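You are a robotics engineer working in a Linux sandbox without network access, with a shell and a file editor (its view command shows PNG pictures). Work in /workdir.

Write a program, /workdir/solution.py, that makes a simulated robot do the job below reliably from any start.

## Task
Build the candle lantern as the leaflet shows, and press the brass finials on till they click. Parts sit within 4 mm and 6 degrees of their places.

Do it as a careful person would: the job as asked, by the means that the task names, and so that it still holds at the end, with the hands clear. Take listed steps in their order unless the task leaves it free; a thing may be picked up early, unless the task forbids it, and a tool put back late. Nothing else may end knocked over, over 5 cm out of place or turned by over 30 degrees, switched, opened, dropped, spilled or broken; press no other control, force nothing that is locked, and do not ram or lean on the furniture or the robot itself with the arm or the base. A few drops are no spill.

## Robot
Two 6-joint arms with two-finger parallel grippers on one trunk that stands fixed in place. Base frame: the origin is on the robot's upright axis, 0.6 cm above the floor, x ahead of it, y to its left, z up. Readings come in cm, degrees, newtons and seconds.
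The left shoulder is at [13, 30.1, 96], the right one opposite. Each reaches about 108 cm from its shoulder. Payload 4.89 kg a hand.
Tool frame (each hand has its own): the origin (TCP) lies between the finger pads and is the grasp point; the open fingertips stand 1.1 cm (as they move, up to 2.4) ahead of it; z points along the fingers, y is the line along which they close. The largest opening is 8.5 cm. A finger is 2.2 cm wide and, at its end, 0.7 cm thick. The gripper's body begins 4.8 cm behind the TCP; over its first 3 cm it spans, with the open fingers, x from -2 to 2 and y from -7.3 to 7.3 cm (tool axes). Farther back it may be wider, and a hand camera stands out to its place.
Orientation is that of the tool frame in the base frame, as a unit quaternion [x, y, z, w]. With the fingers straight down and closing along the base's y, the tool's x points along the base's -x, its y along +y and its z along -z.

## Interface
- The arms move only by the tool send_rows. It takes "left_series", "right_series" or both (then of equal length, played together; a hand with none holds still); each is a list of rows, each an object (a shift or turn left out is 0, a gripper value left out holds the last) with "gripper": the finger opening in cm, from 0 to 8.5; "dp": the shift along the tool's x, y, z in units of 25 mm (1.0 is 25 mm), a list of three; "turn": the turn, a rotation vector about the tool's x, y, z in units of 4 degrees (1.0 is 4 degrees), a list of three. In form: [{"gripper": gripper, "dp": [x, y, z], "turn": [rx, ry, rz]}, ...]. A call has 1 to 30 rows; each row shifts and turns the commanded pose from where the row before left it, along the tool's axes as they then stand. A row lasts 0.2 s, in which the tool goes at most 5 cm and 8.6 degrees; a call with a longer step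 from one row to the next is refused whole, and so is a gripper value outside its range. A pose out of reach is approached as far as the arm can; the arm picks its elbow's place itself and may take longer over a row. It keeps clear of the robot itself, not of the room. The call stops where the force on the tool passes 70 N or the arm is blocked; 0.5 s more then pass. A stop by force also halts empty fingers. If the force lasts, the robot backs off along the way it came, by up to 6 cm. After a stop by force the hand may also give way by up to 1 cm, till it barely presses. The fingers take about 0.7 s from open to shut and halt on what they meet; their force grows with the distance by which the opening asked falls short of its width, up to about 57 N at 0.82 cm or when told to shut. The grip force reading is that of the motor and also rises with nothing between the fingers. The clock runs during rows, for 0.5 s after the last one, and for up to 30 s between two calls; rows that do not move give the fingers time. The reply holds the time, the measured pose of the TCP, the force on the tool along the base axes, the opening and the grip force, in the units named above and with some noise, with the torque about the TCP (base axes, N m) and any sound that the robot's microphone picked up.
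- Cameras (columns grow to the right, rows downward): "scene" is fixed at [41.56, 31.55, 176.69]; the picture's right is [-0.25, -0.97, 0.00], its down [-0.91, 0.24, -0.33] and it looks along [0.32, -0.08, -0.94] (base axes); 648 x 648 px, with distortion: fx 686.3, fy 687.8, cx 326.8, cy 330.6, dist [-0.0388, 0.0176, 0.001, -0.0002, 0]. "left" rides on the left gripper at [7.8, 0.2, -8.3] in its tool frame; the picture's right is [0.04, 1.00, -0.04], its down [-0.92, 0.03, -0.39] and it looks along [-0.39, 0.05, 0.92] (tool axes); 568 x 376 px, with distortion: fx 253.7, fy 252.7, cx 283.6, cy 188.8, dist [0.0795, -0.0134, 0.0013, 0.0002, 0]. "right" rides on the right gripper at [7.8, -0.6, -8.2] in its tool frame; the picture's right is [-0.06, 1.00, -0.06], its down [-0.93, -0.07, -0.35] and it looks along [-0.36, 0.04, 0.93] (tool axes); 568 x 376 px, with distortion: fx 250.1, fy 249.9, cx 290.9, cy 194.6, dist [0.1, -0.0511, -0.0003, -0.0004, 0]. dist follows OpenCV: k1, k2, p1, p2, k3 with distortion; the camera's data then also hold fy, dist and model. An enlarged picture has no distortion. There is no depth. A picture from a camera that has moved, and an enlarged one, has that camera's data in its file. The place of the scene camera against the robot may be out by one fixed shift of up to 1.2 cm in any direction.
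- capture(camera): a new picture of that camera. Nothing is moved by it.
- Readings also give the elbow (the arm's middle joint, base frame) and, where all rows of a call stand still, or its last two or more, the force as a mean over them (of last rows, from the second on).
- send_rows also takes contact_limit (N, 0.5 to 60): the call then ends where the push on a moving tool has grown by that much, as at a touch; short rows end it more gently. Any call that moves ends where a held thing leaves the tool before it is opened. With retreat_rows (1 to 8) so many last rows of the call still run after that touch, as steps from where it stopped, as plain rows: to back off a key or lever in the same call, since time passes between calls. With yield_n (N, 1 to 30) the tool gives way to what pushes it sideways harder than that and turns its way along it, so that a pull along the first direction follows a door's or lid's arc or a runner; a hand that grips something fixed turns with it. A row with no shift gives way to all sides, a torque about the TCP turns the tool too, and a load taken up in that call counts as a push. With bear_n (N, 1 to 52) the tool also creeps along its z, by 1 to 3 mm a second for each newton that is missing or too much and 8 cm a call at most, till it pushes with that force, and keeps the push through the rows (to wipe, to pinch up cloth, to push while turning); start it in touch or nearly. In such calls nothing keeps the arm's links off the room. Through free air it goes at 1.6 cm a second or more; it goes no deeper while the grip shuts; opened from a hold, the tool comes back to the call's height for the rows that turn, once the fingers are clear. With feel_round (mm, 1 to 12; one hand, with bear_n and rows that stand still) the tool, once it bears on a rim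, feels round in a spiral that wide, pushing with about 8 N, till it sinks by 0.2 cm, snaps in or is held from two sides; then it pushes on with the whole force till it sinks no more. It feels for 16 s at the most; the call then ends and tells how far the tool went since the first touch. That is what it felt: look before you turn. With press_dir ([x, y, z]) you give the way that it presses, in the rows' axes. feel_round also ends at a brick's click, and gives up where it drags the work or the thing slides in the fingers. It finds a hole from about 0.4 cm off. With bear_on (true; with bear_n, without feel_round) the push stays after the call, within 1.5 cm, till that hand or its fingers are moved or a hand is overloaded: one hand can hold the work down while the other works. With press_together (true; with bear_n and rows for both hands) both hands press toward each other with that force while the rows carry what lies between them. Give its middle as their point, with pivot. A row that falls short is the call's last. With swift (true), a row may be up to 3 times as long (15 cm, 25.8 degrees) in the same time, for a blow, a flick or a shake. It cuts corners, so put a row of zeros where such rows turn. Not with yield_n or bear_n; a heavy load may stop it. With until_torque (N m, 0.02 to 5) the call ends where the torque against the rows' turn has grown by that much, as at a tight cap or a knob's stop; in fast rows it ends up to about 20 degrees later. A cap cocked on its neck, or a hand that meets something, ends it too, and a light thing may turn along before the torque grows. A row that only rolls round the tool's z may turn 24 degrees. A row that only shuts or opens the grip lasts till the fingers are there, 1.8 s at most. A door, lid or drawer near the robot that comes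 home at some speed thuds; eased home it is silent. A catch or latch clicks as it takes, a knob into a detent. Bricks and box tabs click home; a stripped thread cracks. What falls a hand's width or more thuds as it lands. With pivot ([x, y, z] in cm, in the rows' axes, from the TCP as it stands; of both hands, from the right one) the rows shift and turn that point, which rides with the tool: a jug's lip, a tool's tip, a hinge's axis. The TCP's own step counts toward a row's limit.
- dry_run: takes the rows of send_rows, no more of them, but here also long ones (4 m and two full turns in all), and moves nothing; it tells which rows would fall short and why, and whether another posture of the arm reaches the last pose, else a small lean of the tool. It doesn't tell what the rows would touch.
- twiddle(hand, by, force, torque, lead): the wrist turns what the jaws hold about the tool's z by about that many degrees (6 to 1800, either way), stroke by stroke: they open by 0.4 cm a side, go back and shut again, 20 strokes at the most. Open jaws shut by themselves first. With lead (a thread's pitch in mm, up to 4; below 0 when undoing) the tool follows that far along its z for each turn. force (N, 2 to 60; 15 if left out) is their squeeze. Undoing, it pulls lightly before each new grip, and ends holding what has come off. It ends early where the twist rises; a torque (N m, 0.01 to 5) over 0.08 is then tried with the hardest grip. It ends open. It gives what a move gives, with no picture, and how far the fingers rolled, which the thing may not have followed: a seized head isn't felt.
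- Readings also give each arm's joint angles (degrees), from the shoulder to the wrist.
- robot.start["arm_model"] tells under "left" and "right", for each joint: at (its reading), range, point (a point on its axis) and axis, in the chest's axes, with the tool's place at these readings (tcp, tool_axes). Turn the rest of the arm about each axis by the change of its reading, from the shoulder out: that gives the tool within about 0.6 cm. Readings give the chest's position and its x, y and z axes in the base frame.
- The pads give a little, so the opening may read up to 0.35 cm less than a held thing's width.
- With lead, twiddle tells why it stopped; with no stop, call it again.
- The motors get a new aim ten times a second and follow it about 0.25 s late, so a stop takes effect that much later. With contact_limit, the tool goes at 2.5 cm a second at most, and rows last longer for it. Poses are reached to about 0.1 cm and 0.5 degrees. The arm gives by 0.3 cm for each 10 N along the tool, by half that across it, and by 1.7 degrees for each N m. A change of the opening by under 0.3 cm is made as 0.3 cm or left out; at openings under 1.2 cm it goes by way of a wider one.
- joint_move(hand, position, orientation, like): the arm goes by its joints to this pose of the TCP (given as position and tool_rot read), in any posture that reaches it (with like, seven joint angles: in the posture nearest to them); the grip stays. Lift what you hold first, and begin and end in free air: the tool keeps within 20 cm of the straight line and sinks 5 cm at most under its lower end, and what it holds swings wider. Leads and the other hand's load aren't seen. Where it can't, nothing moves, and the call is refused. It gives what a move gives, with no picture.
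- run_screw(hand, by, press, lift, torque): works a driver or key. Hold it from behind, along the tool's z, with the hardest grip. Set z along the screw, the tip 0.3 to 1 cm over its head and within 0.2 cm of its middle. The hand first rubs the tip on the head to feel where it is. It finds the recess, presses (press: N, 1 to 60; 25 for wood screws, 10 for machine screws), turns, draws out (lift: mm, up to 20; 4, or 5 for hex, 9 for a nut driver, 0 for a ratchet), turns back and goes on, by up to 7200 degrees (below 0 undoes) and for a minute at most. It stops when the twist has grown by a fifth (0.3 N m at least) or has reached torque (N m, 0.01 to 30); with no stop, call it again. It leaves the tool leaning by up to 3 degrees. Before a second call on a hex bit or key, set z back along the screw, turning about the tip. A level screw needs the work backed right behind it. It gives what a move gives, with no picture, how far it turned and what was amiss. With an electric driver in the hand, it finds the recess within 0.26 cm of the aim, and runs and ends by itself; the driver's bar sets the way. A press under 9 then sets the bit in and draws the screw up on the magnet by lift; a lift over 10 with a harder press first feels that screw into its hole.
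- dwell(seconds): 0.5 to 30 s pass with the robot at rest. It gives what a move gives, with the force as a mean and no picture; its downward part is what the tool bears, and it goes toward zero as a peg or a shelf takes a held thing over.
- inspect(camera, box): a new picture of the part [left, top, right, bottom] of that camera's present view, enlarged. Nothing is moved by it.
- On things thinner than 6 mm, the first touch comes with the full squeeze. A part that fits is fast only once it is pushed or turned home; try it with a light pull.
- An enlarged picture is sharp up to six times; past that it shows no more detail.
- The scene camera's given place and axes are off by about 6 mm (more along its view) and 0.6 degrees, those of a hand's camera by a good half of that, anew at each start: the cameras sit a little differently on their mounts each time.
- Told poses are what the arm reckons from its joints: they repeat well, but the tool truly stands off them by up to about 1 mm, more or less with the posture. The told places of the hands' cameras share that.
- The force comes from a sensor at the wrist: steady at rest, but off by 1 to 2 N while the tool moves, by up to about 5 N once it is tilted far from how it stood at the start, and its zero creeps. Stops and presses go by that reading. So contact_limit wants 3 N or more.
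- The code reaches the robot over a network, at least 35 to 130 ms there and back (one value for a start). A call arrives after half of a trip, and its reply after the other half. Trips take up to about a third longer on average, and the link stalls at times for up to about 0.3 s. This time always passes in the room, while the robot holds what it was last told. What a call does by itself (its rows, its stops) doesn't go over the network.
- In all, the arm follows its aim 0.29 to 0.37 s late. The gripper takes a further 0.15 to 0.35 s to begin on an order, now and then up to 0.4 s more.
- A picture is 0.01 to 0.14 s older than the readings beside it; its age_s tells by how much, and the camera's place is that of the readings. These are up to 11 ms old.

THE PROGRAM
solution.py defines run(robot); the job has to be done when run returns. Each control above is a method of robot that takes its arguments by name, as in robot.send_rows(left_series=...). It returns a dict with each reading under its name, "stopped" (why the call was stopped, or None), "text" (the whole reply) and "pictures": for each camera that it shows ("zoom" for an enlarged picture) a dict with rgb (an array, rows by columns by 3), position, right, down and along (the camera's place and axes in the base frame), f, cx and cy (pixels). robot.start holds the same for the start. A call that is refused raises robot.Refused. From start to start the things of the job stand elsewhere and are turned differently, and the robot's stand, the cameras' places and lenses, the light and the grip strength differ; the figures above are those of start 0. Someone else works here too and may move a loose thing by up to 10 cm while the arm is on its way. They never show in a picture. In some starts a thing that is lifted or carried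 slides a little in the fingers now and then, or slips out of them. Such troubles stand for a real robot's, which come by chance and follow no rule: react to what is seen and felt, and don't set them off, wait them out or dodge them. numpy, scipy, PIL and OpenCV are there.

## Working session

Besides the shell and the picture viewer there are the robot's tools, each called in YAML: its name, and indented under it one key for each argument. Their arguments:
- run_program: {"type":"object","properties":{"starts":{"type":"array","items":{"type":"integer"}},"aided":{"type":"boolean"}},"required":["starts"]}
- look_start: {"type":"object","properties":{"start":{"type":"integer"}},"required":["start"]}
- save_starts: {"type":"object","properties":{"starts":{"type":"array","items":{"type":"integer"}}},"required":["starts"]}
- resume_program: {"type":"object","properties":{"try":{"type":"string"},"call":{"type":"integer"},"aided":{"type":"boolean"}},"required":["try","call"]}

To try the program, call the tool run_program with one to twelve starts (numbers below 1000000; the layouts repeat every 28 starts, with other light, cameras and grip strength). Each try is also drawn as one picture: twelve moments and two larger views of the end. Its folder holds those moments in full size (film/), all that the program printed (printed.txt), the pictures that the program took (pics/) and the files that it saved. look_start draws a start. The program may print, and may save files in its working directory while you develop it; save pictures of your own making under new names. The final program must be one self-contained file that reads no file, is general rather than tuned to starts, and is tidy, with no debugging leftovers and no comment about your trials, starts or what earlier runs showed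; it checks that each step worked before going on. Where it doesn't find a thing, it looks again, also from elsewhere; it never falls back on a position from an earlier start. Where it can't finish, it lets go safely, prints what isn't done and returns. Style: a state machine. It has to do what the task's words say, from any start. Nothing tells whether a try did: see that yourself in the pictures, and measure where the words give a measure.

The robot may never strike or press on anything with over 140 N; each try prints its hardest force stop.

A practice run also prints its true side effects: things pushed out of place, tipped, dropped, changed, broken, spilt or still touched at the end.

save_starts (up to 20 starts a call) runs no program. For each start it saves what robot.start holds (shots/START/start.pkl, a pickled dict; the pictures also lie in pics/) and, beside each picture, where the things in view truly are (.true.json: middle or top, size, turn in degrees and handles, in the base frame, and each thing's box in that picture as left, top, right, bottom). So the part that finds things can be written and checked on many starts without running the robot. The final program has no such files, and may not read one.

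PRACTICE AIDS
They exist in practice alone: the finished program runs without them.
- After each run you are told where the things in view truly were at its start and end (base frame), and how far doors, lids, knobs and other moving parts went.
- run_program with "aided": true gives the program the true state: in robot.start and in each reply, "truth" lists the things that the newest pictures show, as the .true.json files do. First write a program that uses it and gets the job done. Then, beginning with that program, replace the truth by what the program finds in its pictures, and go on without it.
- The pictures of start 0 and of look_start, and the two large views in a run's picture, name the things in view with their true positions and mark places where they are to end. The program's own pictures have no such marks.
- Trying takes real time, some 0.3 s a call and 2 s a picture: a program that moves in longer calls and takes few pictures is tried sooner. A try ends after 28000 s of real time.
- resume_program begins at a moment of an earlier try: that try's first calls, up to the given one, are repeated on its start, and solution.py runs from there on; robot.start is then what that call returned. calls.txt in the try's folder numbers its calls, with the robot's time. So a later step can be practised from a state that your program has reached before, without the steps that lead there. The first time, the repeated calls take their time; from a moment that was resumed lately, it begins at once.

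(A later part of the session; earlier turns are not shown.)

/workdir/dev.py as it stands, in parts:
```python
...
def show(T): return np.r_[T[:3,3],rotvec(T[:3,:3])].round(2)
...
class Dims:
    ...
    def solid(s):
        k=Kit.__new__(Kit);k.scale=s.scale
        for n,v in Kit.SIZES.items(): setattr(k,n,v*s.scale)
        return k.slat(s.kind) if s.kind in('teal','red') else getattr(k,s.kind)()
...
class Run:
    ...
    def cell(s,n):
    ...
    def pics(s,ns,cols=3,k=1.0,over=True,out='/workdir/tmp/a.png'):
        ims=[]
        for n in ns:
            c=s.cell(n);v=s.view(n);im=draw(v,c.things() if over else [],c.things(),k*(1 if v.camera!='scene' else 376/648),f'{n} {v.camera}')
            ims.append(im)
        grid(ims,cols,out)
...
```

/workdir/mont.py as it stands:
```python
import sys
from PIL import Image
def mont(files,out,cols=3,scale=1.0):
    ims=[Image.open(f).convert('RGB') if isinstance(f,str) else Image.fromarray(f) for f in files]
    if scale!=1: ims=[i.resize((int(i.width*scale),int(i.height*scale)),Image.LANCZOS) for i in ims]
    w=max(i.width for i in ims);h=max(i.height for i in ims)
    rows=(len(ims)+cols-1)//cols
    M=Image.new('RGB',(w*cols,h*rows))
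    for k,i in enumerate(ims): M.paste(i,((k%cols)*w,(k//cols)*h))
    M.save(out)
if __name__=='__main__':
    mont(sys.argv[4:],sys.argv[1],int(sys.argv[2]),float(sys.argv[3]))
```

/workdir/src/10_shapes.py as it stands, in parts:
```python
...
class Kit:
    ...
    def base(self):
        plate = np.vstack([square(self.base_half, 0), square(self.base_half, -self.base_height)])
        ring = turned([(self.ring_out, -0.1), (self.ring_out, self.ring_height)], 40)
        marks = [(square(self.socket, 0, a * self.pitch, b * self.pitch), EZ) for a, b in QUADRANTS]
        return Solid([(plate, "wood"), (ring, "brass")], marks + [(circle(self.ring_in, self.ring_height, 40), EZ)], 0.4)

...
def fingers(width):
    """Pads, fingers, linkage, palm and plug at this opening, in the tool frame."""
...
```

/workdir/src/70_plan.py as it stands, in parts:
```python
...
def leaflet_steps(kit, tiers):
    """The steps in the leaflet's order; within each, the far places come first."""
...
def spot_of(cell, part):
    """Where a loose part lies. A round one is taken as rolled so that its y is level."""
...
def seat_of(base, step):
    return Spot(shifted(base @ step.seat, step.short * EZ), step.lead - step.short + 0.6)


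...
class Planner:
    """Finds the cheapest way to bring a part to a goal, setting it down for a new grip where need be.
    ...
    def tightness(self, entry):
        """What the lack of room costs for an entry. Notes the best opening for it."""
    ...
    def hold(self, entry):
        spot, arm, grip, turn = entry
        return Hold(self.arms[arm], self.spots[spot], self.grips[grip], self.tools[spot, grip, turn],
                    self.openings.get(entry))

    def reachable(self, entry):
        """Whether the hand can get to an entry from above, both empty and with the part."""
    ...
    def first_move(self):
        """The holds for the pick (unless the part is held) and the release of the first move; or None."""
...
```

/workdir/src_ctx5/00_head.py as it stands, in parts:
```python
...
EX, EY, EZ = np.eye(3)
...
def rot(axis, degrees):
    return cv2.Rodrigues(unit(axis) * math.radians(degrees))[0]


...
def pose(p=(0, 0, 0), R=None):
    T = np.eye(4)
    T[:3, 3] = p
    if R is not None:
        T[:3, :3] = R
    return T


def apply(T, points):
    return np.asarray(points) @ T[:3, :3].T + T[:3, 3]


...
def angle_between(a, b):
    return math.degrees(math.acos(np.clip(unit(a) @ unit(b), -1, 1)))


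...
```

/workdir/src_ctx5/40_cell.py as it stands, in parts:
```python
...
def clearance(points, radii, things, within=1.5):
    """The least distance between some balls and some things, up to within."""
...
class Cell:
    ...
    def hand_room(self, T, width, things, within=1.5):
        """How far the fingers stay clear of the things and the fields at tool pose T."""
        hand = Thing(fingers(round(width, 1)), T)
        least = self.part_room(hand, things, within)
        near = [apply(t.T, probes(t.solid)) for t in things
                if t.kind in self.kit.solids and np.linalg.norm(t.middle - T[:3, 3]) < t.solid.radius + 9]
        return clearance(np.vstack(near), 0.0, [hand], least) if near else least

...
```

```bash
cd /workdir && cat src/10_shapes.py
```

```text
# ---------------------------------------------------------------- shapes

class Solid:
    """A union of convex pieces, with what is needed to see it and to keep clear of it.

    pieces are (corner points, colour); marks are (closed outline, normal) of holes in a face.
    """

    def __init__(self, pieces, marks=(), spacing=0.3):
        hulls = [ConvexHull(points) for points, _ in pieces]
        self.corners = [h.points[h.vertices] for h in hulls]
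        self.colours = [colour for _, colour in pieces]
        self.planes = [h.equations[np.unique(h.equations.round(3) + 0.0, axis=0, return_index=True)[1]]
                       for h in hulls]
        self.centres = np.array([(c.min(0) + c.max(0)) / 2 for c in self.corners])
        self.radii = np.array([np.linalg.norm(c - m, axis=1).max() for c, m in zip(self.corners, self.centres)])
        self.vertices = np.vstack(self.corners)
        self.centre = (self.vertices.min(0) + self.vertices.max(0)) / 2
        self.radius = float(np.linalg.norm(self.vertices - self.centre, axis=1).max())
        edges = [self.exposed(self.edge_samples(h, spacing), k) for k, h in enumerate(hulls)]
        for outline, normal in marks:
            edges += [self.along(a, b, normal, normal, spacing / 2, True)
                      for a, b in zip(outline, np.roll(outline, 1, axis=0))]
        self.edges = np.vstack(edges)
        skin = [self.exposed(self.skin_samples(h, spacing), k) for k, h in enumerate(hulls)]
        self.skin_colour = np.repeat(self.colours, [len(s) for s in skin])
        self.skin = np.vstack(skin)

    @staticmethod
    def along(a, b, n1, n2, spacing, sharp):
        """Rows of point, direction, both face normals and sharpness along the edge from a to b."""
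        n = max(1, round(np.linalg.norm(b - a) / spacing))
        points = a + np.outer((np.arange(n) + 0.5) / n, b - a)
        return np.hstack([points, np.tile(np.r_[unit(b - a), n1, n2, sharp], (n, 1))])

    def edge_samples(self, hull, spacing):
        rows = []
        for i, neighbours in enumerate(hull.neighbors):
            for corner, j in enumerate(neighbours):
                n1, n2 = hull.equations[i, :3], hull.equations[j, :3]
                if i < j and n1 @ n2 < 0.9995:
                    a, b = hull.points[np.delete(hull.simplices[i], corner)]
                    rows.append(self.along(a, b, n1, n2, spacing, n1 @ n2 < 0.7))
        return np.vstack(rows)

    @staticmethod
    def skin_samples(hull, spacing):
        """Rows of point and normal, spread evenly over the surface."""
        a, b, c = hull.points[hull.simplices].transpose(1, 0, 2)
        area = np.cumsum(np.linalg.norm(np.cross(b - a, c - a), axis=1) / 2)
        k = np.arange(math.ceil(area[-1] / spacing ** 2))
        face = np.searchsorted(area, (k + 0.5) / len(k) * area[-1])
        uv = (0.5 + np.outer(k, [0.7548777, 0.5698403])) % 1
        uv = np.where(uv.sum(1, keepdims=True) > 1, 1 - uv, uv)
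        return np.hstack([a[face] + uv[:, :1] * (b - a)[face] + uv[:, 1:] * (c - a)[face], hull.equations[face, :3]])

    def exposed(self, rows, own):
        keep = np.ones(len(rows), bool)
        for k, planes in enumerate(self.planes):
            if k != own:
                keep &= (rows[:, :3] @ planes[:, :3].T + planes[:, 3]).max(1) > 0.005
        return rows[keep]

    def distance(self, points, within):
        """A lower bound on each point's distance, good up to its given range."""
        result = np.full(len(points), np.inf)
        near = np.linalg.norm(points[:, None] - self.centres, axis=2) - self.radii < np.reshape(within, (-1, 1))
        for k in np.flatnonzero(near.any(0)):
            rows, planes = near[:, k], self.planes[k]
            result[rows] = np.minimum(result[rows], (points[rows] @ planes[:, :3].T + planes[:, 3]).max(1))
        return result

    def hides(self, points, eye, grow):
        """Which points the solid, grown by so much, hides from the eye."""
        rays = unit(eye - points)
        to = self.centres - points[:, None]
        near = (to ** 2).sum(2) - np.einsum("nkd,nd->nk", to, rays) ** 2 < (self.radii + 0.5) ** 2
        hidden = np.zeros(len(points), bool)
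        for k in np.flatnonzero(near.any(0)):
            rows = near[:, k]
            enter, leave = self.crossing(k, points[rows], rays[rows], grow)
            hidden[rows] |= (enter < leave) & (leave < np.linalg.norm(eye - points[rows], axis=1))
        return hidden

    def crossing(self, piece, starts, rays, grow=0.0):
        """How far along each ray it enters and leaves a piece."""
        planes = self.planes[piece]
        height = starts @ planes[:, :3].T + planes[:, 3] - grow
        slope = rays @ planes[:, :3].T
        slope[abs(slope) < 1e-9] = 1e-9
        at = -height / slope
        return np.where(slope < 0, at, 0).max(-1), np.where(slope > 0, at, np.inf).min(-1)


def block(x, y, z):
    return np.array(list(itertools.product(x, y, z)), float)


def square(half, z, x=0.0, y=0.0):
    return np.array([[x + a * half, y + b * half, z] for a, b in QUADRANTS])


def circle(radius, z, sides=24, x=0.0, y=0.0):
    a = np.arange(sides) * 2 * np.pi / sides
    radius *= 2 / (1 + math.cos(math.pi / sides))
    return np.column_stack([x + radius * np.cos(a), y + radius * np.sin(a), np.full(sides, z)])


def turned(profile, sides=24):
    return np.vstack([circle(r, z, sides) for r, z in profile])


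def rod(a, b, radius, sides=10):
    a, b = np.asarray(a, float), np.asarray(b, float)
    return apply(pose(a, turn_onto(EZ, b - a)), turned([(radius, 0), (radius, np.linalg.norm(b - a))], sides))


QUADRANTS = ((1, 1), (1, -1), (-1, -1), (-1, 1))


class Kit:
    """The lantern's parts. Their proportions are fixed; their common scale is measured at the start.

    Origins: the base's is on its upper face, a post's on its shoulder, a slat's in its middle
    (x along it, y through it), and the others' under their feet. The top's handle runs along x.
    """

    SIZES = dict(pitch=5.055, base_half=6.985, base_height=2.3, socket=0.79, ring_out=2.825, ring_in=2.475,
                 ring_height=0.8, post_half=1.172, post_height=8.93, core=0.7, groove=0.33, flare=0.19,
                 tenon=0.75, tenon_length=1.7, peg=0.385, peg_length=1.87, rack_height=2.1,
                 rack_long=5.6, rack_wide=5.27, slat_half=4.305,
                 slat_rise=2.19, slat_thick=0.285, waist=1.42, notch_in=2.34, notch_out=2.92, candle_radius=2.41,
                 candle_height=7.55, top_half=6.7, top_thick=0.92, window=3.51, hole=0.44, handle_height=6.32,
                 handle_radius=0.71, handle_half=2.53, stem=0.867, stem_height=0.93, head=1.0,
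                 finial_height=2.465, bore=0.416)

    def __init__(self, scale=1.0):
        self.scale = scale
        for name, size in self.SIZES.items():
            setattr(self, name, size * scale)
        self.solids = dict(base=self.base(), post=self.post(), candle=self.candle(), teal=self.slat("teal"),
                           red=self.slat("red"), top=self.top(), finial=self.finial(), rack=self.rack())

    def rack(self):
        return Solid([(block((-self.rack_long, self.rack_long), (-self.rack_wide, self.rack_wide),
                             (0, self.rack_height)), "pine")], spacing=0.4)

    def base(self):
        plate = np.vstack([square(self.base_half, 0), square(self.base_half, -self.base_height)])
        ring = turned([(self.ring_out, -0.1), (self.ring_out, self.ring_height)], 40)
        marks = [(square(self.socket, 0, a * self.pitch, b * self.pitch), EZ) for a, b in QUADRANTS]
        return Solid([(plate, "wood"), (ring, "brass")], marks + [(circle(self.ring_in, self.ring_height, 40), EZ)], 0.4)

    def post(self):
        half, top, tip, bevel = self.post_half, self.post_height, self.post_height + self.peg_length, self.flare
        rib = np.vstack([block((self.groove, half), (self.groove, half), (0, top - 2 * bevel)),
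                         block((self.groove + bevel, half), (self.groove + bevel, half), (top,))])
        tenon = np.vstack([square(self.tenon, 0), square(self.tenon, 1.6 * bevel - self.tenon_length),
                           square(self.tenon - bevel, -self.tenon_length)])
        peg = turned([(self.peg, top - 0.1), (self.peg, tip - 1.3 * bevel), (self.peg - bevel, tip)], 16)
        body = [rib * (a, b, 1) for a, b in QUADRANTS] + [np.vstack([square(self.core, 0), square(self.core, top)])]
        return Solid([(piece, "grey") for piece in body] + [(tenon, "pine"), (peg, "pine")])

    def slat(self, colour):
        half, rise, bevel, faces = self.slat_half, self.slat_rise, self.flare, (-self.slat_thick, self.slat_thick)
        ear = np.vstack([block((x,), faces, (-z, z)) for x, z in (
            (self.notch_in, self.waist), (self.notch_out, rise), (half - bevel, rise), (half, rise - bevel))])
        waist = block((-self.notch_out, self.notch_out), faces, (-self.waist, self.waist))
        return Solid([(ear, colour), (ear * (-1, 1, 1), colour), (waist, colour)], spacing=0.2)

    def candle(self):
        r, h = self.candle_radius, self.candle_height
        return Solid([(turned([(r - 0.13, 0), (r, 0.2), (r, h - 0.15), (r - 0.1, h)], 48), "wax")])

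    def top(self):
        out, inner, z = self.top_half, self.window, (0, self.top_thick)
        rise, r, half, bend = self.handle_height, self.handle_radius, self.handle_half, 2.3 * self.scale
        arch = [(self.pitch, 0, 0.5)] + [(self.pitch - bend + bend * math.cos(a), 0, rise - bend + bend * math.sin(a))
                                         for a in np.linspace(0, math.pi / 2, 5)]
        side = [(block((-out, out), (inner, out), z), "wood"), (block((inner, out), (-inner - 1, inner + 1), z), "wood")]
        side += [(rod(a, b, 0.28 * self.scale), "") for a, b in zip(arch, arch[1:])]
        grip = turned([(r - 0.15, -half), (r, 0.3 - half), (r, half - 0.3), (r - 0.15, half)], 16)[:, ::-1] + rise * EZ
        marks = [(circle(self.hole, self.top_thick, 16, a * self.pitch, b * self.pitch), EZ) for a, b in QUADRANTS]
        return Solid(side + [(points * (-1, -1, 1), colour) for points, colour in side] + [(grip, "wood")], marks, 0.4)

    def finial(self):
        r, h = self.head, self.finial_height
        stem = turned([(self.stem, 0), (self.stem, self.stem_height)], 20)
        head = turned([(self.stem, self.stem_height), (r, 0.54 * h), (r, 0.73 * h), (0.76 * r, 0.91 * h),
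                       (0.4 * r, 0.985 * h), (0.1 * r, h)], 20)
        return Solid([(stem, "brass"), (head, "brass")], [(circle(self.bore, 0, 12), -EZ)], 0.15)


PAD_LENGTH, PAD_HALF, PAD_THICK = 3.75, 1.1, 0.7
PALM = 4.8


def fingertip(width):
    """How far the fingertips stand ahead of the TCP at this opening."""
    return 2.4 - 5.7 + math.sqrt(5.7 ** 2 - (width / 2 - 0.57) ** 2)


@functools.cache
def pads(width):
    """The finger pads, as the hand's own camera sees them."""
    tip, y = fingertip(width), (width / 2, width / 2 + PAD_THICK)
    pad = np.vstack([block((-PAD_HALF, PAD_HALF), y, (tip - PAD_LENGTH,))]
                    + [block(np.array([-1, 1]) * (PAD_HALF - 0.5 + 0.5 * math.cos(a)), y, (tip - 0.5 + 0.5 * math.sin(a),))
                       for a in np.linspace(0, math.pi / 2, 4)])
    return Solid([(pad, ""), (pad * (1, -1, 1), "")], spacing=0.15)


@functools.cache
def fingers(width):
    """Pads, fingers, linkage, palm and plug at this opening, in the tool frame."""
    tip, y = fingertip(width), width / 2
    root, joint = tip - PAD_LENGTH, 5.7 + min(width, 4) * 0.2
    side = [block((-PAD_HALF, PAD_HALF), (y, y + PAD_THICK), (root, tip)),
            block((-0.75, 0.75), (y + 0.5, y + 1.35), (root - 0.5, tip - 0.65)),
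            np.vstack([block((-1.95, 1.95), (y + 0.1, y + 1.35), (root - 0.2, root - 1.3)),
                       block((-1.95, 1.95), (0.6, 2.0), (-8.4,))]),
            np.vstack([block((-1.35, 1.35), (y + 1.2,), (root - 0.3,)),
                       block((-1.35, 1.35), (y + 3.1,), (root - 1.05,)),
                       block((-1.35, 1.35), (joint - 2, joint + 0.7), (tip - 8.8 - 0.15 * width, tip - 9.7 - 0.15 * width))])]
    palm = np.vstack([block((-1.6, 1.6), (-2.1, 2.1), (-PALM,)), block((-2, 2), (-4.2, 4.2), (-7.8,)),
                      block((-3.4, 3.4), (-4.2, 4.2), (-10.5,))])
    plug = block((-5.8, -3.2), (-2, 2), (-12.5, -8.0))
    return Solid([(p * (1, s, 1), "") for p in side for s in (1, -1)] + [(palm, ""), (plug, "")], spacing=0.6)


class Thing:
    """A solid at a pose; fuzz is how far it may stand out beyond that, rest how it lies on the desk."""

    def __init__(self, solid, T, kind="", fuzz=0.0, rest=None):
        self.solid, self.T, self.kind, self.fuzz, self.rest = solid, T, kind, fuzz, rest

    @property
    def middle(self):
        return apply(self.T, self.solid.centre)

    def at(self, T):
        return Thing(self.solid, T, self.kind, self.fuzz, self.rest)
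```

```bash
cd /workdir && cat > tmp/f30.py <<'E'
from dev import *
r=Run(30);c=r.cell(734)
p=c.loose[0]
print('base',show(c.base.T),'table',c.table,'scale',c.kit.scale)
print('in base frame',show(inv(c.base.T)@p.T),'axis',(inv(c.base.T)@p.T)[:3,2],'head',apply(inv(c.base.T)@p.T,(0,0,c.kit.finial_height-c.kit.head)), 'base half',c.kit.base_half)
steps=leaflet_steps(c.kit,('teal','red'))[len(c.built)-1:]
P=Planner(c,'finial',[spot_of(c,p)],[seat_of(c.base.T,steps[0])])
print('lead',P.spots[0].lead)
ent=[(0,)+tuple(e) for e in np.argwhere(np.isfinite(P.costs[0]))]
print(len(ent))
things=c.things(but=p)
res=[]
for e in ent:
    arm,spot,grip,T,_=P.hold(e)
    g=clearance(apply(T,fingers(round(grip.width,1)).vertices),0.0,c.ground)
    if g<0.03: continue
    room=c.hand_room(T,grip.width+0.7,things,0.6)
    res.append((room,g,e,angle_between(T[:3,2],-EZ),P.tightness(e)))
res.sort(key=lambda x:-x[0])
for x in res[:15]: print(np.round(x[0],2),np.round(x[1],2),[int(i) for i in x[2]],round(x[3]),x[4], P.reachable(x[2]) if x[4]<np.inf else '')
r.pics([736,738,741])
E
./py tmp/f30.py
```

```text
base [ 85.44   1.31  79.14   0.     0.   -12.95] table 76.68343301631104 scale 1.0296493071349784
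in base frame [ -9.49  -1.84  -1.59  35.81  55.55 102.97] axis [0.762 0.339 0.552] head [-8.341 -1.332 -0.756] base half 7.192100410337824
lead 2.1
929
0.29 0.23 [0, 0, 11, 22] 70 inf 
0.29 0.23 [0, 1, 11, 22] 70 inf 
0.21 0.29 [0, 1, 65, 10] 26 inf 
0.16 0.07 [0, 0, 68, 10] 30 inf 
0.16 0.07 [0, 1, 68, 10] 30 inf 
0.08 0.2 [0, 0, 14, 22] 61 inf 
0.08 0.2 [0, 0, 80, 10] 61 16.15660891987826 False
0.08 0.2 [0, 1, 14, 22] 61 inf 
0.04 0.57 [0, 0, 8, 23] 75 inf 
0.04 0.57 [0, 1, 8, 23] 75 inf 
-0.01 0.13 [0, 0, 7, 23] 75 inf 
-0.01 0.13 [0, 1, 7, 23] 75 inf 
-0.05 0.52 [0, 0, 11, 23] 65 inf 
-0.05 0.52 [0, 0, 83, 11] 65 inf 
-0.05 0.52 [0, 1, 11, 23] 65 inf 
```

View /workdir/tmp/a.png

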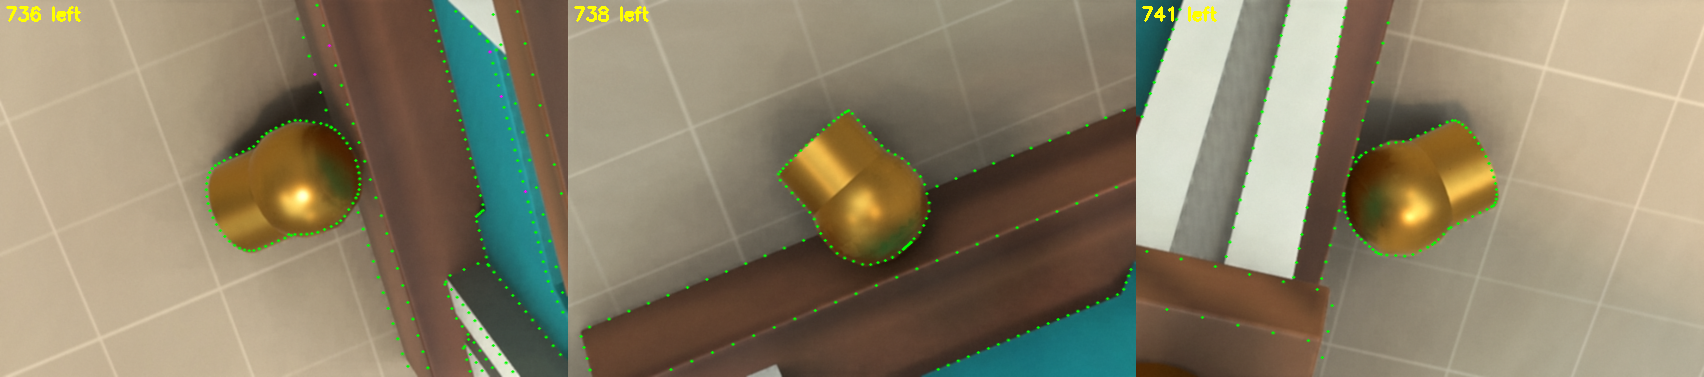

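```bash
cd /workdir && cat src/40_cell.py src/20_arm.py
```

```text
# ---------------------------------------------------------------- the workplace: looking and moving in it

@functools.cache
def link(length, radius, overhang):
    return Solid([(rod(-overhang * EZ, (length + overhang) * EZ, radius), "")], spacing=5)


@functools.cache
def probes(solid):
    """Points about 0.8 cm apart that stand for a solid in tests of clearance."""
    points = np.vstack([solid.edges[solid.edges[:, 12] > 0, :3], solid.skin[:, :3]])
    corners = solid.vertices[np.unique(np.rint(solid.vertices / 0.2), axis=0, return_index=True)[1]]
    return np.vstack([corners, points[np.unique(np.rint(points / 0.8), axis=0, return_index=True)[1]]])


def clearance(points, radii, things, within=1.5):
    """The least distance between some balls and some things, up to within."""
    least = within
    for thing in things:
        near = np.linalg.norm(points - thing.middle, axis=1) - radii < thing.solid.radius + least
        if near.any():
            size = np.broadcast_to(radii, len(points))[near]
            distances = thing.solid.distance(apply(inv(thing.T), points[near]), size + max(least, 0))
            least = min(least, (distances - size).min())
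    return float(least)


class Cell:
    """The robot, its cameras and what is known of the things around it."""

    LINK_RADII = (6.5, 6.5, 5.0, 5.5, 5.5)

    def __init__(self, robot):
        self.robot = robot
        self.arms = {name: Arm(robot, name) for name in HANDS}
        self.lenses = robot.start["pictures"]
        self.mounts = {name: inv(arm.at) @ camera_pose(self.lenses[name]) for name, arm in self.arms.items()}
        self.corrections = {name: np.eye(4) for name in self.lenses}
        self.mat_tints = {}
        self.onlookers = ()    # the cameras that were calibrated from afar
        self.random = np.random.default_rng(0)
        self.kit = Kit()
        self.mat = None        # frame on the mat, under the base as first found; x points to the leaflet
        self.ground = []       # the desk and the mat
        self.fields = []       # distances to the holders and to the clutter on the desk
        self.fixtures = []     # the leaflet and the posts' rack
        self.built = []        # the base and the parts that are in it
        self.loose = []        # the parts still to go in

    @property
    def base(self):
        return self.built[0]

    @property
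    def table(self):
        return self.mat[2, 3]

    def things(self, but=None):
        return [t for t in self.fixtures + self.built + self.loose if t is not but]

    def other(self, arm):
        return self.arms["left" if arm.name == "right" else "right"]

    # -- the robot's own body

    def hand(self, arm):
        """The fingers as they stand, and what they hold."""
        held = [] if arm.load is None else [arm.load.at(arm.at @ arm.load.T)]
        return [Thing(fingers(round(min(arm.width, 8.5), 1)), arm.at, fuzz=0.08)] + held

    def body(self, arm):
        """The arm and its hand as they stand."""
        things = self.hand(arm) + [Thing(link(14, 4.6, 0), arm.at @ pose(-24.5 * EZ)),
                                   Thing(link(3, 2.6, 0), arm.at @ self.mounts[arm.name] @ pose(-4 * EZ))]
        joints = arm.kin.frames(arm.joints)[1]
        for a, b, radius in zip(joints, joints[1:], self.LINK_RADII):
            things.append(Thing(link(round(np.linalg.norm(b - a)), radius, 6), pose(a, turn_onto(EZ, b - a))))
        return things

    def balls(self, arm, T):
        """Balls that cover the arm and the hand camera, from the gripper's body back."""
        points = [apply(T, [-13.5 * EZ, -17 * EZ, -20.5 * EZ, -26 * EZ, (5, 0, -11.3),
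                            apply(self.mounts[arm.name], -1.5 * EZ)])]
        radii = [4.4, 4.6, 5.0, 5.5, 1.5, 2.7]
        joints = arm.kin.frames(arm.kin.joints(T))[1]
        for a, b, radius in zip(joints, joints[1:], self.LINK_RADII):
            points.append(np.linspace(a, b, math.ceil(np.linalg.norm(b - a) / 5) + 1))
            radii += [radius] * len(points[-1])
        return np.vstack(points), np.array(radii)

    def hand_room(self, T, width, things, within=1.5):
        """How far the fingers stay clear of the things and the fields at tool pose T."""
        hand = Thing(fingers(round(width, 1)), T)
        least = self.part_room(hand, things, within)
        near = [apply(t.T, probes(t.solid)) for t in things
                if t.kind in self.kit.solids and np.linalg.norm(t.middle - T[:3, 3]) < t.solid.radius + 9]
        return clearance(np.vstack(near), 0.0, [hand], least) if near else least

    def part_room(self, part, things, within=1.5):
        points = apply(part.T, probes(part.solid))
        return min([clearance(points, 0.0, things, within)] + [f.distance(points).min() for f in self.fields])

    def arm_room(self, arm, T, things, within=1.5):
        """How far the arm and its camera stay clear of the things, the ground and the fields at tool pose T."""
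        if not arm.kin.allows(arm.kin.joints(T)):
            return -np.inf
        centres, radii = self.balls(arm, T)
        return min([clearance(centres, radii + 0.3, things + self.ground, within)]
                   + [(f.distance(centres) - radii).min() for f in self.fields])

    def room(self, arm, T, width, things, load=None, within=1.5):
        """How far the arm, its fingers and its load (a thing in the tool frame) stay clear at tool pose T."""
        least = self.arm_room(arm, T, things, within)
        if least > -np.inf:
            least = self.hand_room(T, width, things + self.ground, least)
            if load is not None:
                least = self.part_room(load.at(T @ load.T), things + self.ground, least)
        return least

    def bulk(self, arm, T, extra=3):
        """The arm with its tool at T, thicker than it is by so much."""
        joints = np.vstack([arm.kin.frames(arm.kin.joints(T))[1], T[:3, 3]])
        return [Thing(link(round(np.linalg.norm(b - a)), radius + extra, 5 + extra), pose(a, turn_onto(EZ, b - a)))
                for a, b, radius in zip(joints, joints[1:], self.LINK_RADII + (8.0,))]

    def obstacles(self, arm, extra=3):
        return self.things() + self.bulk(self.other(arm), self.other(arm).at, extra)

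    # -- moving

    def route(self, arm, A, B, width, things, load=None, snug=0.2):
        """The rows of a free way from A to B: up, across and down. None if there is none."""
        def free(path, least):
            return all(self.room(arm, T, width, things, load, max(least, 0) + 0.1) >= least for T in path)

        tight = [min(self.room(arm, T, width, things, load) - 0.12, snug) for T in (A, B)]
        low, high = sorted((A[2, 3], B[2, 3]))
        heights = [max(low, self.table + 13)] + [max(high, self.table + 13) + rise for rise in (0, 3, 6, 10, 14, 19)]
        for (spare, pull), height in itertools.product(((2, 0), (2, 10), (1, 0), (1, 12), (1, 25)), heights):
            up, down = (arm.climb(T, max(height - T[2, 3], 0)) for T in (A, B))
            if not free([up[-1], down[-1]], spare):
                continue
            across = arm.swing(up[-1], down[-1], pull)
            if (free(across[2::4], spare) and free(thinned([up[-1]] + across, 2.2), spare)
                    and free(up[1:], tight[0]) and free(down[1:], tight[1])):
                legs = (thinned(up, 2.5)[:len(up) - 1], across, thinned(down[::-1], 2.5)[:len(down) - 1])
                return [T for leg in legs for T in leg + leg[-1:]]
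        return None

    def travel(self, arm, T, opening=8.5):
        """Takes the hand to pose T through free air; empty fingers go to the opening once they are clear."""
        for extra, snug in ((3, 0.2), (3, -0.05), (-1, -0.05)):
            path = self.route(arm, arm.aim, T, min(arm.width, opening), self.obstacles(arm, extra), arm.load, snug)
            if path:
                break
        else:
            raise Setback(f"the {arm.name} hand has no free way")
        clear = int(np.argmax([min(P[2, 3], self.table + 22) for P in path]))
        stopped = arm.follow(path + [T], None if arm.load else opening, clear)
        arm.aim = arm.at.copy()
        if stopped:
            raise Setback(stopped)

    def vantage(self, arm, target, distance, direction=EZ, near=None):
        """A free tool pose whose camera sees the target from that far, as nearly as it can from that direction."""
        mount, options = self.mounts[arm.name], []
        outward = heading(target - arm.kin.origin)
        near = arm.joints if near is None else near
        for lean, side, roll in itertools.product((0, 12, 24, 36, 48), (0, -40, 40, -80, 80), range(-120, 121, 30)):
            R = tool_down(outward + roll, lean, outward + side)
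            T = pose(target - R @ apply(mount, distance * EZ), R)
            q = arm.kin.joints(T)
            if arm.kin.allows(q, 6, 24) and (lean or not side):
                options.append((angle_between(-R @ mount[:3, 2], direction) + 0.06 * abs(q - near)[3:].sum(), T))
        for _, T in sorted(options, key=lambda option: option[0]):
            if self.room(arm, T, 8.5, self.things(), within=2.5) >= 2.5:
                return T
        return None

    def watch_poses(self, arm):
        """Where an idle hand can wait: before the desk's edge and to its own side, with the lantern in view."""
        mount, target = self.mounts[arm.name], self.mat[:3, 3] + 8 * EZ
        for distance, aside in itertools.chain(itertools.product((54, 64, 76), (42, 32, 52)),
                                               itertools.product((76, 90, 100), (64, 52, 76))):
            toward = heading(self.mat[:3, 0]) - arm.kin.side * aside
            R = tool_down(toward, 55 + distance / 8 - angle_between(mount[:3, 2], EZ), toward)
            T = pose(target - R @ apply(mount, distance * EZ), R)
            if arm.kin.strain(T) < np.inf:
                yield T

    def park(self, arm, work=()):
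        """Has a hand wait where it is out of the way of the other, which is going to the poses of its work."""
        other = self.other(arm)
        swept = [self.balls(other, T) for W in [other.at, *work]
                 for T in other.climb(W, max(self.table + 30 - W[2, 3], 0))[::4]]
        centres, radii = (np.concatenate(part) for part in zip(*swept))
        places = [T for T in self.watch_poses(arm) if clearance(centres, radii, self.bulk(arm, T), 3) >= 3]
        if not places:
            raise Setback(f"the {arm.name} hand has no place to wait")
        if all(gap(arm.at, T)[0] > 3 for T in places[:6]):
            self.travel(arm, places[0])

    def take_up(self, arm, work):
        """Makes this the working arm."""
        self.park(self.other(arm), work)

    def go(self, arm, T, opening=8.5):
        self.take_up(arm, [T])
        self.travel(arm, T, opening)

    # -- looking

    def look(self, camera, points=None, margin=1.0):
        """An enlarged picture that holds the points with a margin, or all that the camera sees."""
        lens = self.lenses[camera]
        full = np.array(lens["rgb"].shape[1::-1], float)
        low, high = np.zeros(2), full
        if points is not None:
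            T = self.arms[camera].at @ self.mounts[camera] if camera in self.arms else camera_pose(lens)
            p = apply(inv(T @ self.corrections[camera]), points)
            depth = np.maximum(p[:, 2:], 1.0)
            xy = np.vstack([(p[:, :2] - margin) / depth, (p[:, :2] + margin) / depth]).clip(-1.2, 1.2)
            pixels = (xy * lens["f"] + (lens["cx"], lens["cy"])).clip(0, full)
            size = full * np.clip((np.ptp(pixels, axis=0) / full).max(), 1 / 6, 1)
            low = ((pixels.min(0) + pixels.max(0) - size) / 2).clip(0, full - size)
            high = low + size
        reply = self.robot.inspect(camera=camera, box=np.rint([*low, *high]).astype(int).tolist())
        view = View(reply["pictures"]["zoom"], camera, self.corrections[camera], self.mat_tints.get(camera))
        for arm in self.arms.values():
            view.screens += self.hand(arm) if arm.name == camera else self.body(arm)
        LOG.view(self, view)  #DEV
        return view

    def patch(self, x, y, height=8.0):
        """The corners of a space above the mat."""
        return apply(self.mat, block(x, y, (0, height)))


def outline(things):
    return np.vstack([apply(t.T, t.solid.vertices) for t in things])


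# ---------------------------------------------------------------- arms

class Kinematics:
    """Closed-form kinematics of one arm, elbow up, with the link lengths of its arm_model."""

    def __init__(self, model, chest):
        points = np.array(model["point"]) + chest
        self.origin = points[0]
        self.side = 1.0 if model["axis"][0][2] < 0 else -1.0
        across, fifth = np.array(model["axis"][1]), np.array(model["axis"][5])
        points[6] = points[5] + fifth * ((points[6] - points[5]) @ fifth)
        flat = points - np.outer(points @ across, across)
        self.offset = float((points[6] - points[0]) @ across)
        self.upper, self.fore, self.wrist = (float(np.linalg.norm(flat[b] - flat[a]))
                                             for a, b in ((1, 3), (3, 4), (4, 6)))
        self.tool = float(np.linalg.norm(np.array(model["tcp"]) + chest - points[6]))
        self.limits = np.delete(np.array(model["range"], float), 2, axis=0)

    def solve(self, T, bend):
        """For tool poses T: the joint angles, and the level shift that leaves the elbow bent by so much."""
        (xx, xy, xz), _, (zx, zy, zz), _ = np.moveaxis(T[..., :3, :], (-1, -2), (0, 1))
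        wx, wy, wz = np.moveaxis(T[..., :3, 3] - self.tool * T[..., :3, 2] - self.origin, -1, 0)
        phi = np.arctan2(wy, wx) - np.arcsin((self.offset / np.hypot(wx, wy)).clip(-1, 1))
        c, s = np.cos(phi), np.sin(phi)
        zu, zv, xu, xv = zx * c + zy * s, zy * c - zx * s, xx * c + xy * s, xy * c - xx * s
        pitch = np.arctan2(zu, -zz)
        au, az = np.cos(pitch), np.sin(pitch)
        pu, pz = wx * c + wy * s - self.wrist * au, wz - self.wrist * az
        squares, product = self.upper ** 2 + self.fore ** 2, 2 * self.upper * self.fore
        elbow = np.arccos(((pu * pu + pz * pz - squares) / product).clip(-1, 1))
        lift = np.arctan2(pu, pz) - np.arctan2(self.fore * np.sin(elbow), self.upper + self.fore * np.cos(elbow))
        roll = np.arctan2(az * zv * xu + (au * zz - az * zu) * xv - au * zv * xz, -(au * xu + az * xz))
        q = np.stack([-self.side * phi, lift, elbow, lift + elbow + pitch,
                      np.pi / 2 + self.side * np.arcsin(zv.clip(-1, 1)), self.side * roll], -1)
        excess = pu - np.sqrt((squares + product * math.cos(math.radians(bend)) - pz * pz).clip(0))
        return np.degrees(q), -np.stack([c, s, 0 * c], -1) * excess.clip(0)[..., None]

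    def joints(self, T):
        return self.solve(T, 0)[0]

    def allows(self, q, margin=1.5, bend=7.0):
        """Whether joint angles keep off the joints' limits and off the postures in which the arm locks."""
        inside = ((q > self.limits[:, 0] + margin) & (q < self.limits[:, 1] - margin)).all(-1)
        lift, fore = np.radians(q[..., 1]), np.radians(q[..., 1] + q[..., 2])
        out = self.upper * np.sin(lift) + self.fore * np.sin(fore) + self.wrist * np.cos(np.radians(q[..., 3]) - fore)
        folded = 148 + 12 * np.sin(np.radians(q[..., 5] - 57)) ** 2 - 0.5 * (q[..., 3] - 240).clip(0)  # hand meets arm
        return (inside & (q[..., 2] > bend) & (out > 8 + margin)
                & (q[..., 4] > 14 + margin) & (q[..., 4] < folded - 1 - margin / 2))

    def strain(self, T):
        """How awkward tool poses are: 0 where they are easy, infinite where nothing is left for corrections."""
        q = self.joints(T)
        cost = (0.5 * (34 - q[..., 2]).clip(0) + 0.5 * (abs(q[..., 4] - 90) - 45).clip(0)
                + 0.02 * abs(q[..., 5]) + 0.5 * (q[..., 1] + q[..., 2] - q[..., 3] - 30).clip(0))
        return np.where(self.allows(q, 6, 17), cost, np.inf)

    def nearest(self, T):
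        """The pose itself, or the same drawn in toward the shoulder till it is within reach."""
        return shifted(T, self.solve(T, 12)[1])

    def frames(self, q):
        """The tool pose, and the points from the shoulder to the wrist's middle, at joint angles q."""
        phi, lift, fore = np.radians([-self.side * q[0], q[1], q[1] + q[2]])
        pitch, swing = math.radians(q[3]) - fore, math.radians(self.side * (q[4] - 90))
        u, v = np.array([math.cos(phi), math.sin(phi), 0]), np.array([-math.sin(phi), math.cos(phi), 0])
        elbow = self.origin + self.upper * (math.sin(lift) * u + math.cos(lift) * EZ)
        knuckle = elbow + self.fore * (math.sin(fore) * u + math.cos(fore) * EZ)
        a = math.cos(pitch) * u + math.sin(pitch) * EZ
        aside = self.offset * v
        middle = knuckle + aside + self.wrist * a
        z = math.cos(swing) * (math.sin(pitch) * u - math.cos(pitch) * EZ) + math.sin(swing) * v
        x = rot(-z, self.side * q[5]) @ -a
        T = pose(middle + self.tool * z, np.column_stack([x, np.cross(z, x), z]))
        return T, np.array([self.origin + aside, elbow + aside, elbow, knuckle, knuckle + aside, middle])


class Arm:
    """One arm: turns tool poses into rows and checks that they were reached."""

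    def __init__(self, robot, name):
        self.robot, self.name = robot, name
        self.kin = Kinematics(robot.start["arm_model"][name], np.array(robot.start["chest position"]))
        self.load = None  # the part in the fingers, in the tool's frame
        self.clicks = 0
        self.note(robot.start)
        self.aim = self.at.copy()
        self.opening = min(self.width, 8.5)

    def note(self, reply):
        self.reply = reply
        self.at = pose(reply[self.name + "_position"],
                       Rotation.from_quat(reply[self.name + "_tool_rot"]).as_matrix())
        self.width = reply[self.name + "_width"]
        self.joints = np.delete(reply[self.name + "_joint angles"], 2)
        self.force = np.array(reply.get(self.name + "_mean force", reply[self.name + "_force"]))
        self.clicks += any(sound in str(reply.get("heard")) for sound in ("snap", "click"))

    def send(self, rows, **options):
        try:
            self.note(self.robot.send_rows(**{self.name + "_series": rows}, **options))
        except self.robot.Refused as refusal:
            raise Setback(f"a move of the {self.name} arm was refused: {refusal}") from refusal
        LOG.call(self, rows, options)  #DEV
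        stopped = self.reply["stopped"]
        if self.load and ("left the tool" in str(stopped) or self.width < self.opening + 0.12):
            self.load, self.aim = None, self.at.copy()
            raise Setback("the part slipped out of the fingers")
        return stopped

    def follow(self, path, opening=None, from_row=0, **options):
        """Runs through the poses of path. Returns why it stopped early, or None."""
        rows, here = [], self.aim
        for T in path:
            step = inv(here) @ T
            rows.append({"dp": (step[:3, 3] / 2.5).round(6).tolist(),
                         "turn": (rotvec(step[:3, :3]) / 4).round(6).tolist()})
            here = T
        if opening is not None:
            self.opening = rows[from_row]["gripper"] = float(np.clip(opening, 0, 8.5))
        if self.load and len(rows) > 11 and not options and LOG.dice(self).random() < LOG.INJECT.get(self.load.kind, 0):  #DEV
            k = LOG.dice(self).integers(1, min(len(rows), 28) - 4); rows = rows[:k + 5]; rows[k]['gripper'] = self.width + 0.9; LOG.say('INJECT', self.load.kind, k); LOG.INJECT[self.load.kind] *= 0.4; self.load = None  #DEV
            self.send(rows); self.aim = self.at.copy(); raise Setback('INJECTED drop')  #DEV
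        for first in range(0, len(rows), 30):
            stopped = self.send(rows[first:first + 30], **options)
            if stopped:
                self.aim = self.at.copy()
                return stopped
            self.aim = path[min(first + 30, len(path)) - 1].copy()
            dist, angle = gap(self.aim, self.at)
            if not options and (dist > 2.0 or angle > 6):
                self.aim = self.at.copy()
                raise Setback(f"the {self.name} arm fell short by {dist:.1f} cm and {angle:.0f} degrees")
        return None

    def swing(self, A, B, pull=0.0):
        """Poses from A to B that turn the tool as the joints allow, bowed toward the shoulder by pull."""
        qa, qb = self.kin.joints(np.array([A, B]))
        path = [A]
        for t in np.linspace(0, 1, 3 + round(gap(A, B)[0] / 2 + pull + abs(qa - qb).max() / 3))[1:-1]:
            p = A[:3, 3] + (B[:3, 3] - A[:3, 3]) * t
            p += pull * math.sin(math.pi * t) * unit((self.kin.origin - p) * (1, 1, 0))
            path.append(self.kin.nearest(pose(p, self.kin.frames(qa + (qb - qa) * t)[0][:3, :3])))
        return thinned(path + [B])

    def climb(self, A, rise):
        """Poses from A (included) upward: straight, as far as the reach allows."""
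        return [A] + [self.kin.nearest(shifted(A, z * EZ)) for z in np.linspace(0, rise, math.ceil(rise) + 1)[1:]]

    def grip(self, opening):
        self.follow([self.aim], opening)
        return self.width


def thinned(path, step=4.4, turn=7.8):
    """Poses along a path (its first left out), evenly spaced so that each row keeps within its limits."""
    rows = np.cumsum([0] + [max(np.divide(gap(A, B), (step, turn))) + 1e-6 for A, B in zip(path, path[1:])])
    places = np.interp(np.linspace(0, rows[-1], math.ceil(rows[-1]) + 1)[1:-1], rows, np.arange(len(path)))
    return [blend(path[int(place)], path[int(place) + 1], place % 1) for place in places] + path[-1:]
```

```bash
cd /workdir && cp -r src src_ctx6 && cat > tmp/fmc.py <<'E'
from dev import *
# coverage of finial poses against the base's sides
rng=np.random.default_rng(1)
r=Run(30);c=r.cell(734);p=c.loose[0];k=c.kit
steps=leaflet_steps(c.kit,('teal','red'))[len(c.built)-1:]
def test(tag):
    t0=time.time();P=Planner(c,'finial',[spot_of(c,p)],[seat_of(c.base.T,steps[0])]);t1=time.time();m=P.first_move()
    print(tag,'way',m and [(round(angle_between(P.hold(e).T[:3,2],-EZ)),round(P.hold(e).grip.cost)) for e in P.way],len(P.tested),round(t1-t0,1),round(time.time()-t1,1),flush=True)
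test('orig')
for side,yaw,tilt in [(180,0,95),(180,25,95),(180,45,95),(180,65,95),(180,90,95),(180,120,95),(180,150,95),(180,0,0),(180,45,56),(90,25,95),(90,45,95),(90,90,95),(0,0,95),(0,45,95),(0,90,95)]:
    R=rot(EZ,180+yaw)@rot(EY,tilt);v=p.solid.vertices@R.T
    T=pose((k.base_half+0.02-v[:,0].min(),-1.5,-k.base_height-v[:,2].min()),R)
    p.T=c.base.T@pose(R=rot(EZ,side))@T;p.T[2,3]=c.table-v[:,2].min()
    test((side,yaw,tilt))
E
./py tmp/fmc.py
```

```text
orig way None 1996 0.3 15.2
(180, 0, 95) way None 632 0.2 1.1
(180, 25, 95) way None 630 0.2 1.2
(180, 45, 95) way None 682 0.2 1.2
(180, 65, 95) way None 711 0.2 1.3
(180, 90, 95) way None 797 0.2 1.5
(180, 120, 95) way None 810 0.2 1.6
(180, 150, 95) way None 778 0.2 1.5
(180, 0, 0) way [(30, 12), (30, 12)] 999 0.2 4.2
(180, 45, 56) way [(36, 14), (50, 14)] 353 0.2 1.6
(90, 25, 95) way None 443 0.2 0.8
(90, 45, 95) way None 363 0.2 0.6
(90, 90, 95) way None 293 0.2 0.5
(0, 0, 95) way None 452 0.2 0.7
(0, 45, 95) way None 368 0.2 0.6
(0, 90, 95) way None 403 0.2 0.7
```

```bash
cd /workdir && cat src/00_head.py && grep -n "class Field" -A75 src/60_survey.py && grep -n "def lies_on_base" -A12 src/*.py && sed -n 1,5p runs/023_start30/calls.txt && grep -n "slipped" runs/023_start30/log.txt
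```

```text
"""Builds the candle lantern of the leaflet: posts, candle, two tiers of slats, top, finials.

Lengths are in cm, angles in degrees, poses are 4 x 4 matrices in the robot's base frame.
"""
import collections
import contextlib
import copy
import enum
import functools
import itertools
import math

import cv2
import numpy as np
from numpy.linalg import inv
from scipy import ndimage
from scipy.spatial import ConvexHull
from scipy.spatial.transform import Rotation

HANDS = ("left", "right")
SLATS = ("teal", "red")
ROUND = ("candle", "finial")
NAMES = dict(base="base", post="post", candle="candle", teal="teal slat", red="red slat", top="top", finial="finial")
MAT_THICKNESS = 1.1
EX, EY, EZ = np.eye(3)


# ---------------------------------------------------------------- poses

def unit(v):
    v = np.asarray(v, float)
    return v / np.maximum(np.linalg.norm(v, axis=-1, keepdims=True), 1e-12)


def rot(axis, degrees):
    return cv2.Rodrigues(unit(axis) * math.radians(degrees))[0]


def rotvec(R):
    """The rotation vector of R, in degrees."""
    return Rotation.from_matrix(R).as_rotvec(degrees=True)


def from_rotvec(v):
    return cv2.Rodrigues(np.radians(np.asarray(v, float)))[0]


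def pose(p=(0, 0, 0), R=None):
    T = np.eye(4)
    T[:3, 3] = p
    if R is not None:
        T[:3, :3] = R
    return T


def apply(T, points):
    return np.asarray(points) @ T[:3, :3].T + T[:3, 3]


def shifted(T, by):
    return pose(T[:3, 3] + by, T[:3, :3])


def angle_between(a, b):
    return math.degrees(math.acos(np.clip(unit(a) @ unit(b), -1, 1)))


def turn_onto(a, b):
    """The smallest rotation that takes direction a to direction b."""
    axis = np.cross(a, b)
    if np.linalg.norm(axis) < 1e-9:
        axis = np.cross(a, [0.36, 0.48, 0.8])
    return rot(axis, angle_between(a, b))


def heading(v):
    return math.degrees(math.atan2(v[1], v[0]))


def wrap(degrees, period=360):
    return (degrees + period / 2) % period - period / 2


def gap(A, B):
    """Distance and angle between two poses."""
    cos = (np.trace(A[:3, :3].T @ B[:3, :3]) - 1) / 2
    return float(np.linalg.norm(A[:3, 3] - B[:3, 3])), math.degrees(math.acos(np.clip(cos, -1, 1)))


def alike(A, B, distance, angle):
    return bool(np.less(gap(A, B), (distance, angle)).all())


def blend(A, B, t):
    return pose(A[:3, 3] + (B[:3, 3] - A[:3, 3]) * t, A[:3, :3] @ from_rotvec(rotvec(A[:3, :3].T @ B[:3, :3]) * t))


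def line(A, B, step=4.0, turn=8.0):
    """Evenly spaced poses from A (left out) to B."""
    n = max(1, math.ceil(max(np.divide(gap(A, B), (step, turn)))))
    return [blend(A, B, t) for t in np.arange(1, n + 1) / n]


def tool_down(yaw=0.0, lean=0.0, toward=0.0):
    """Tool axes with the fingers down, rolled by yaw, then leant so that they point toward a heading."""
    return rot(rot(EZ, toward) @ -EY, lean) @ rot(EZ, yaw) @ np.diag([-1.0, 1.0, -1.0])


class Setback(Exception):
    """A step did not work out; the state machine decides what comes next."""

271:class Field:
272-    """Distances to whatever the views show of some evidence, in a grid over the mat.
273-
274-    A cell counts as filled if it stands on filled cells, shows the evidence, and no view sees through it.
275-    Beyond the flank, it needs no evidence.
276-    """
277-
278-    def __init__(self, survey, evidence, space, step, least, flank=np.inf):
279-        self.back, self.corner, self.step = inv(survey.cell.mat), np.array(space)[:, 0], step
280-        grid = np.stack(np.meshgrid(*(np.arange(a, b, step) for a, b in space), indexing="ij"), -1)
281-        points = apply(survey.cell.mat, grid).reshape(len(grid), -1, 3)
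282-        shown, clear = np.zeros((2,) + points.shape[:2], int)
283-        for view, depths, mask in zip(survey.views, survey.depths, evidence):
284-            pixels, depth = view.project(points), (points - view.T[:3, 3]) @ view.T[:3, 2]
285-            seen = (depth > 3) & (depth < sample(cv2.erode(depths, np.ones((5, 5))), pixels, how=cv2.INTER_NEAREST))
286-            shown += seen & (sample(mask, pixels) > 0)
287-            clear += seen & (sample(cv2.dilate(mask, np.ones((3, 3))), pixels) == 0)
288-        shown, clear = shown.reshape(grid.shape[:3]), clear.reshape(grid.shape[:3])
289-        filled = ((shown > 0) | (abs(grid[..., 1]) > flank)) & (3 * clear <= shown)
290-        filled = ndimage.binary_opening(filled, np.ones((least, least, 1)))
291-        filled &= np.logical_and.accumulate(filled | (shown + clear == 0), axis=2)
292-        filled = np.pad(np.logical_or.accumulate(filled[..., ::-1], axis=2)[..., ::-1], ((0, 0), (0, 0), (0, 12)))
293-        self.filled = filled  #DEV
294-        self.distances = ndimage.distance_transform_edt(~filled, step) - step / 2 if filled.any() else filled + 9.0
295-
296-    def distance(self, points):
297-        cells = (apply(self.back, points) - self.corner) / self.step
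298-        cells[:, 2] = cells[:, 2].clip(0)
299-        return ndimage.map_coordinates(self.distances, cells.T, order=1, cval=9.0)
300-
301-
302-def map_surroundings(survey, flank):
303-    """Fields for the small pine holders on the mat and for other things that stand near it."""
304-    holders, clutter = [], []
305-    for view, depths, claims in zip(survey.views, survey.depths, survey.claims):
306-        shown, bare = view.colours, cv2.erode(depths, np.ones((5, 5))) > 999
307-        size = view.f * max(-view.T[2, 2], 0.3) / (view.T[2, 3] - survey.cell.table)
308-        ground = shown["desk"] + shown["wood"]
309-        for window, depth, _ in view.draw(survey.cell.ground[-1]):
310-            ground[window] += (shown["mat"] + shown["pine"])[window] * np.isfinite(depth)
311-        for masks, mask, least in ((holders, bare & (shown["pine"] + shown["brass"] > 0.5), 0.25),
312-                                   (clutter, ground < 0.4, 1.6)):
313-            disc = cv2.getStructuringElement(cv2.MORPH_ELLIPSE, (round(least * size) | 1,) * 2)
314-            mask = cv2.morphologyEx((mask & (claims < 0.3)).astype(np.uint8), cv2.MORPH_OPEN, disc)
315-            masks.append(cv2.morphologyEx(mask, cv2.MORPH_CLOSE, disc))
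316-    return [Field(survey, holders, ((-23, 10), (-37, 37), (0.3, 1.4)), 0.2, 1),
317-            Field(survey, clutter, ((-22, 30), (-76, 76), (0.6, 36)), 0.8, 3, flank)]
318-
319-
320-def measure_mat(survey):
321-    """The ranges of x and y over which the views show the mat's colour."""
322-    grid = np.stack(np.meshgrid(np.arange(-36, 24, 0.5), np.arange(-56, 56, 0.5), [0], indexing="ij"), -1)[:, :, 0]
323-    points = apply(survey.cell.mat, grid)
324-    votes = sum(sample((2 * view.colours["mat"] - 1) * (depths > 999), view.project(points))
325-                for view, depths in zip(survey.views, survey.depths))
326-    mat = ndimage.binary_opening(votes > 0.2, np.ones((2, 2)))
327-    patches, _ = ndimage.label(ndimage.binary_closing(mat, np.ones((1, 23))))
328-    cells = grid[mat & (patches == np.bincount(patches[patches > 0]).argmax())]
329-    return np.percentile(cells[:, :2], (0.4, 99.6), axis=0).T
330-
331-
332-# ---------------------------------------------------------------- the leaflet
333-
334-LEAFLET_SIZE, LEAFLET_LEAN = (42.0, 29.7), 30.0
335-TIER_PANELS = (((10.5, 19.5), (18.0, 25.0)), ((-19.5, -10.5), (9.0, 16.0)))  # steps 4 and 5, across and up the sheet
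336-
337-
338-def find_leaflet(cell, views):
339-    """The sheet that leans behind the mat; x runs along its lower edge, y up its face. None if it is not seen."""
340-    width, height = LEAFLET_SIZE
341-    sheet = Solid([(block((-width / 2, width / 2), (0, height), (-0.2, 0)), "")], spacing=0.8)
342-    R, results = rot(EZ, -90) @ rot(EX, 90 - LEAFLET_LEAN), []
343-    for x, y in itertools.product((12, 16), (-4, 0, 4)):
344-        leaflet = Thing(sheet, cell.mat @ pose((x, y, 0.4 - MAT_THICKNESS), R), "leaflet")
345-        play = Play([leaflet], (2, 2, 0.4), (0, 1, 1), pose(leaflet.T[:3, 3], cell.mat[:3, :3]))
346-        fit([(leaflet, view) for view in views], [play], cell.built, (4, 1.5, 0.6, 0.3))
src/60_survey.py:267:def lies_on_base(cell, part):
src/60_survey.py-268-    return abs(apply(inv(cell.base.T) @ part.T, part.solid.vertices)[:, :2]).max(1).min() < cell.kit.base_half - 0.5
src/60_survey.py-269-
src/60_survey.py-270-
src/60_survey.py-271-class Field:
src/60_survey.py-272-    """Distances to whatever the views show of some evidence, in a grid over the mat.
src/60_survey.py-273-
src/60_survey.py-274-    A cell counts as filled if it stands on filled cells, shows the evidence, and no view sees through it.
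src/60_survey.py-275-    Beyond the flank, it needs no evidence.
src/60_survey.py-276-    """
src/60_survey.py-277-
src/60_survey.py-278-    def __init__(self, survey, evidence, space, step, least, flank=np.inf):
src/60_survey.py-279-        self.back, self.corner, self.step = inv(survey.cell.mat), np.array(space)[:, 0], step
1 0.1 s inspect
2 2.6 s send_rows
3 5.9 s send_rows
4 5.9 s inspect
5 6.0 s inspect
496:354 833 SETBACK the part slipped out of the fingers
866:632 1429 SETBACK the part slipped out of the fingers
```

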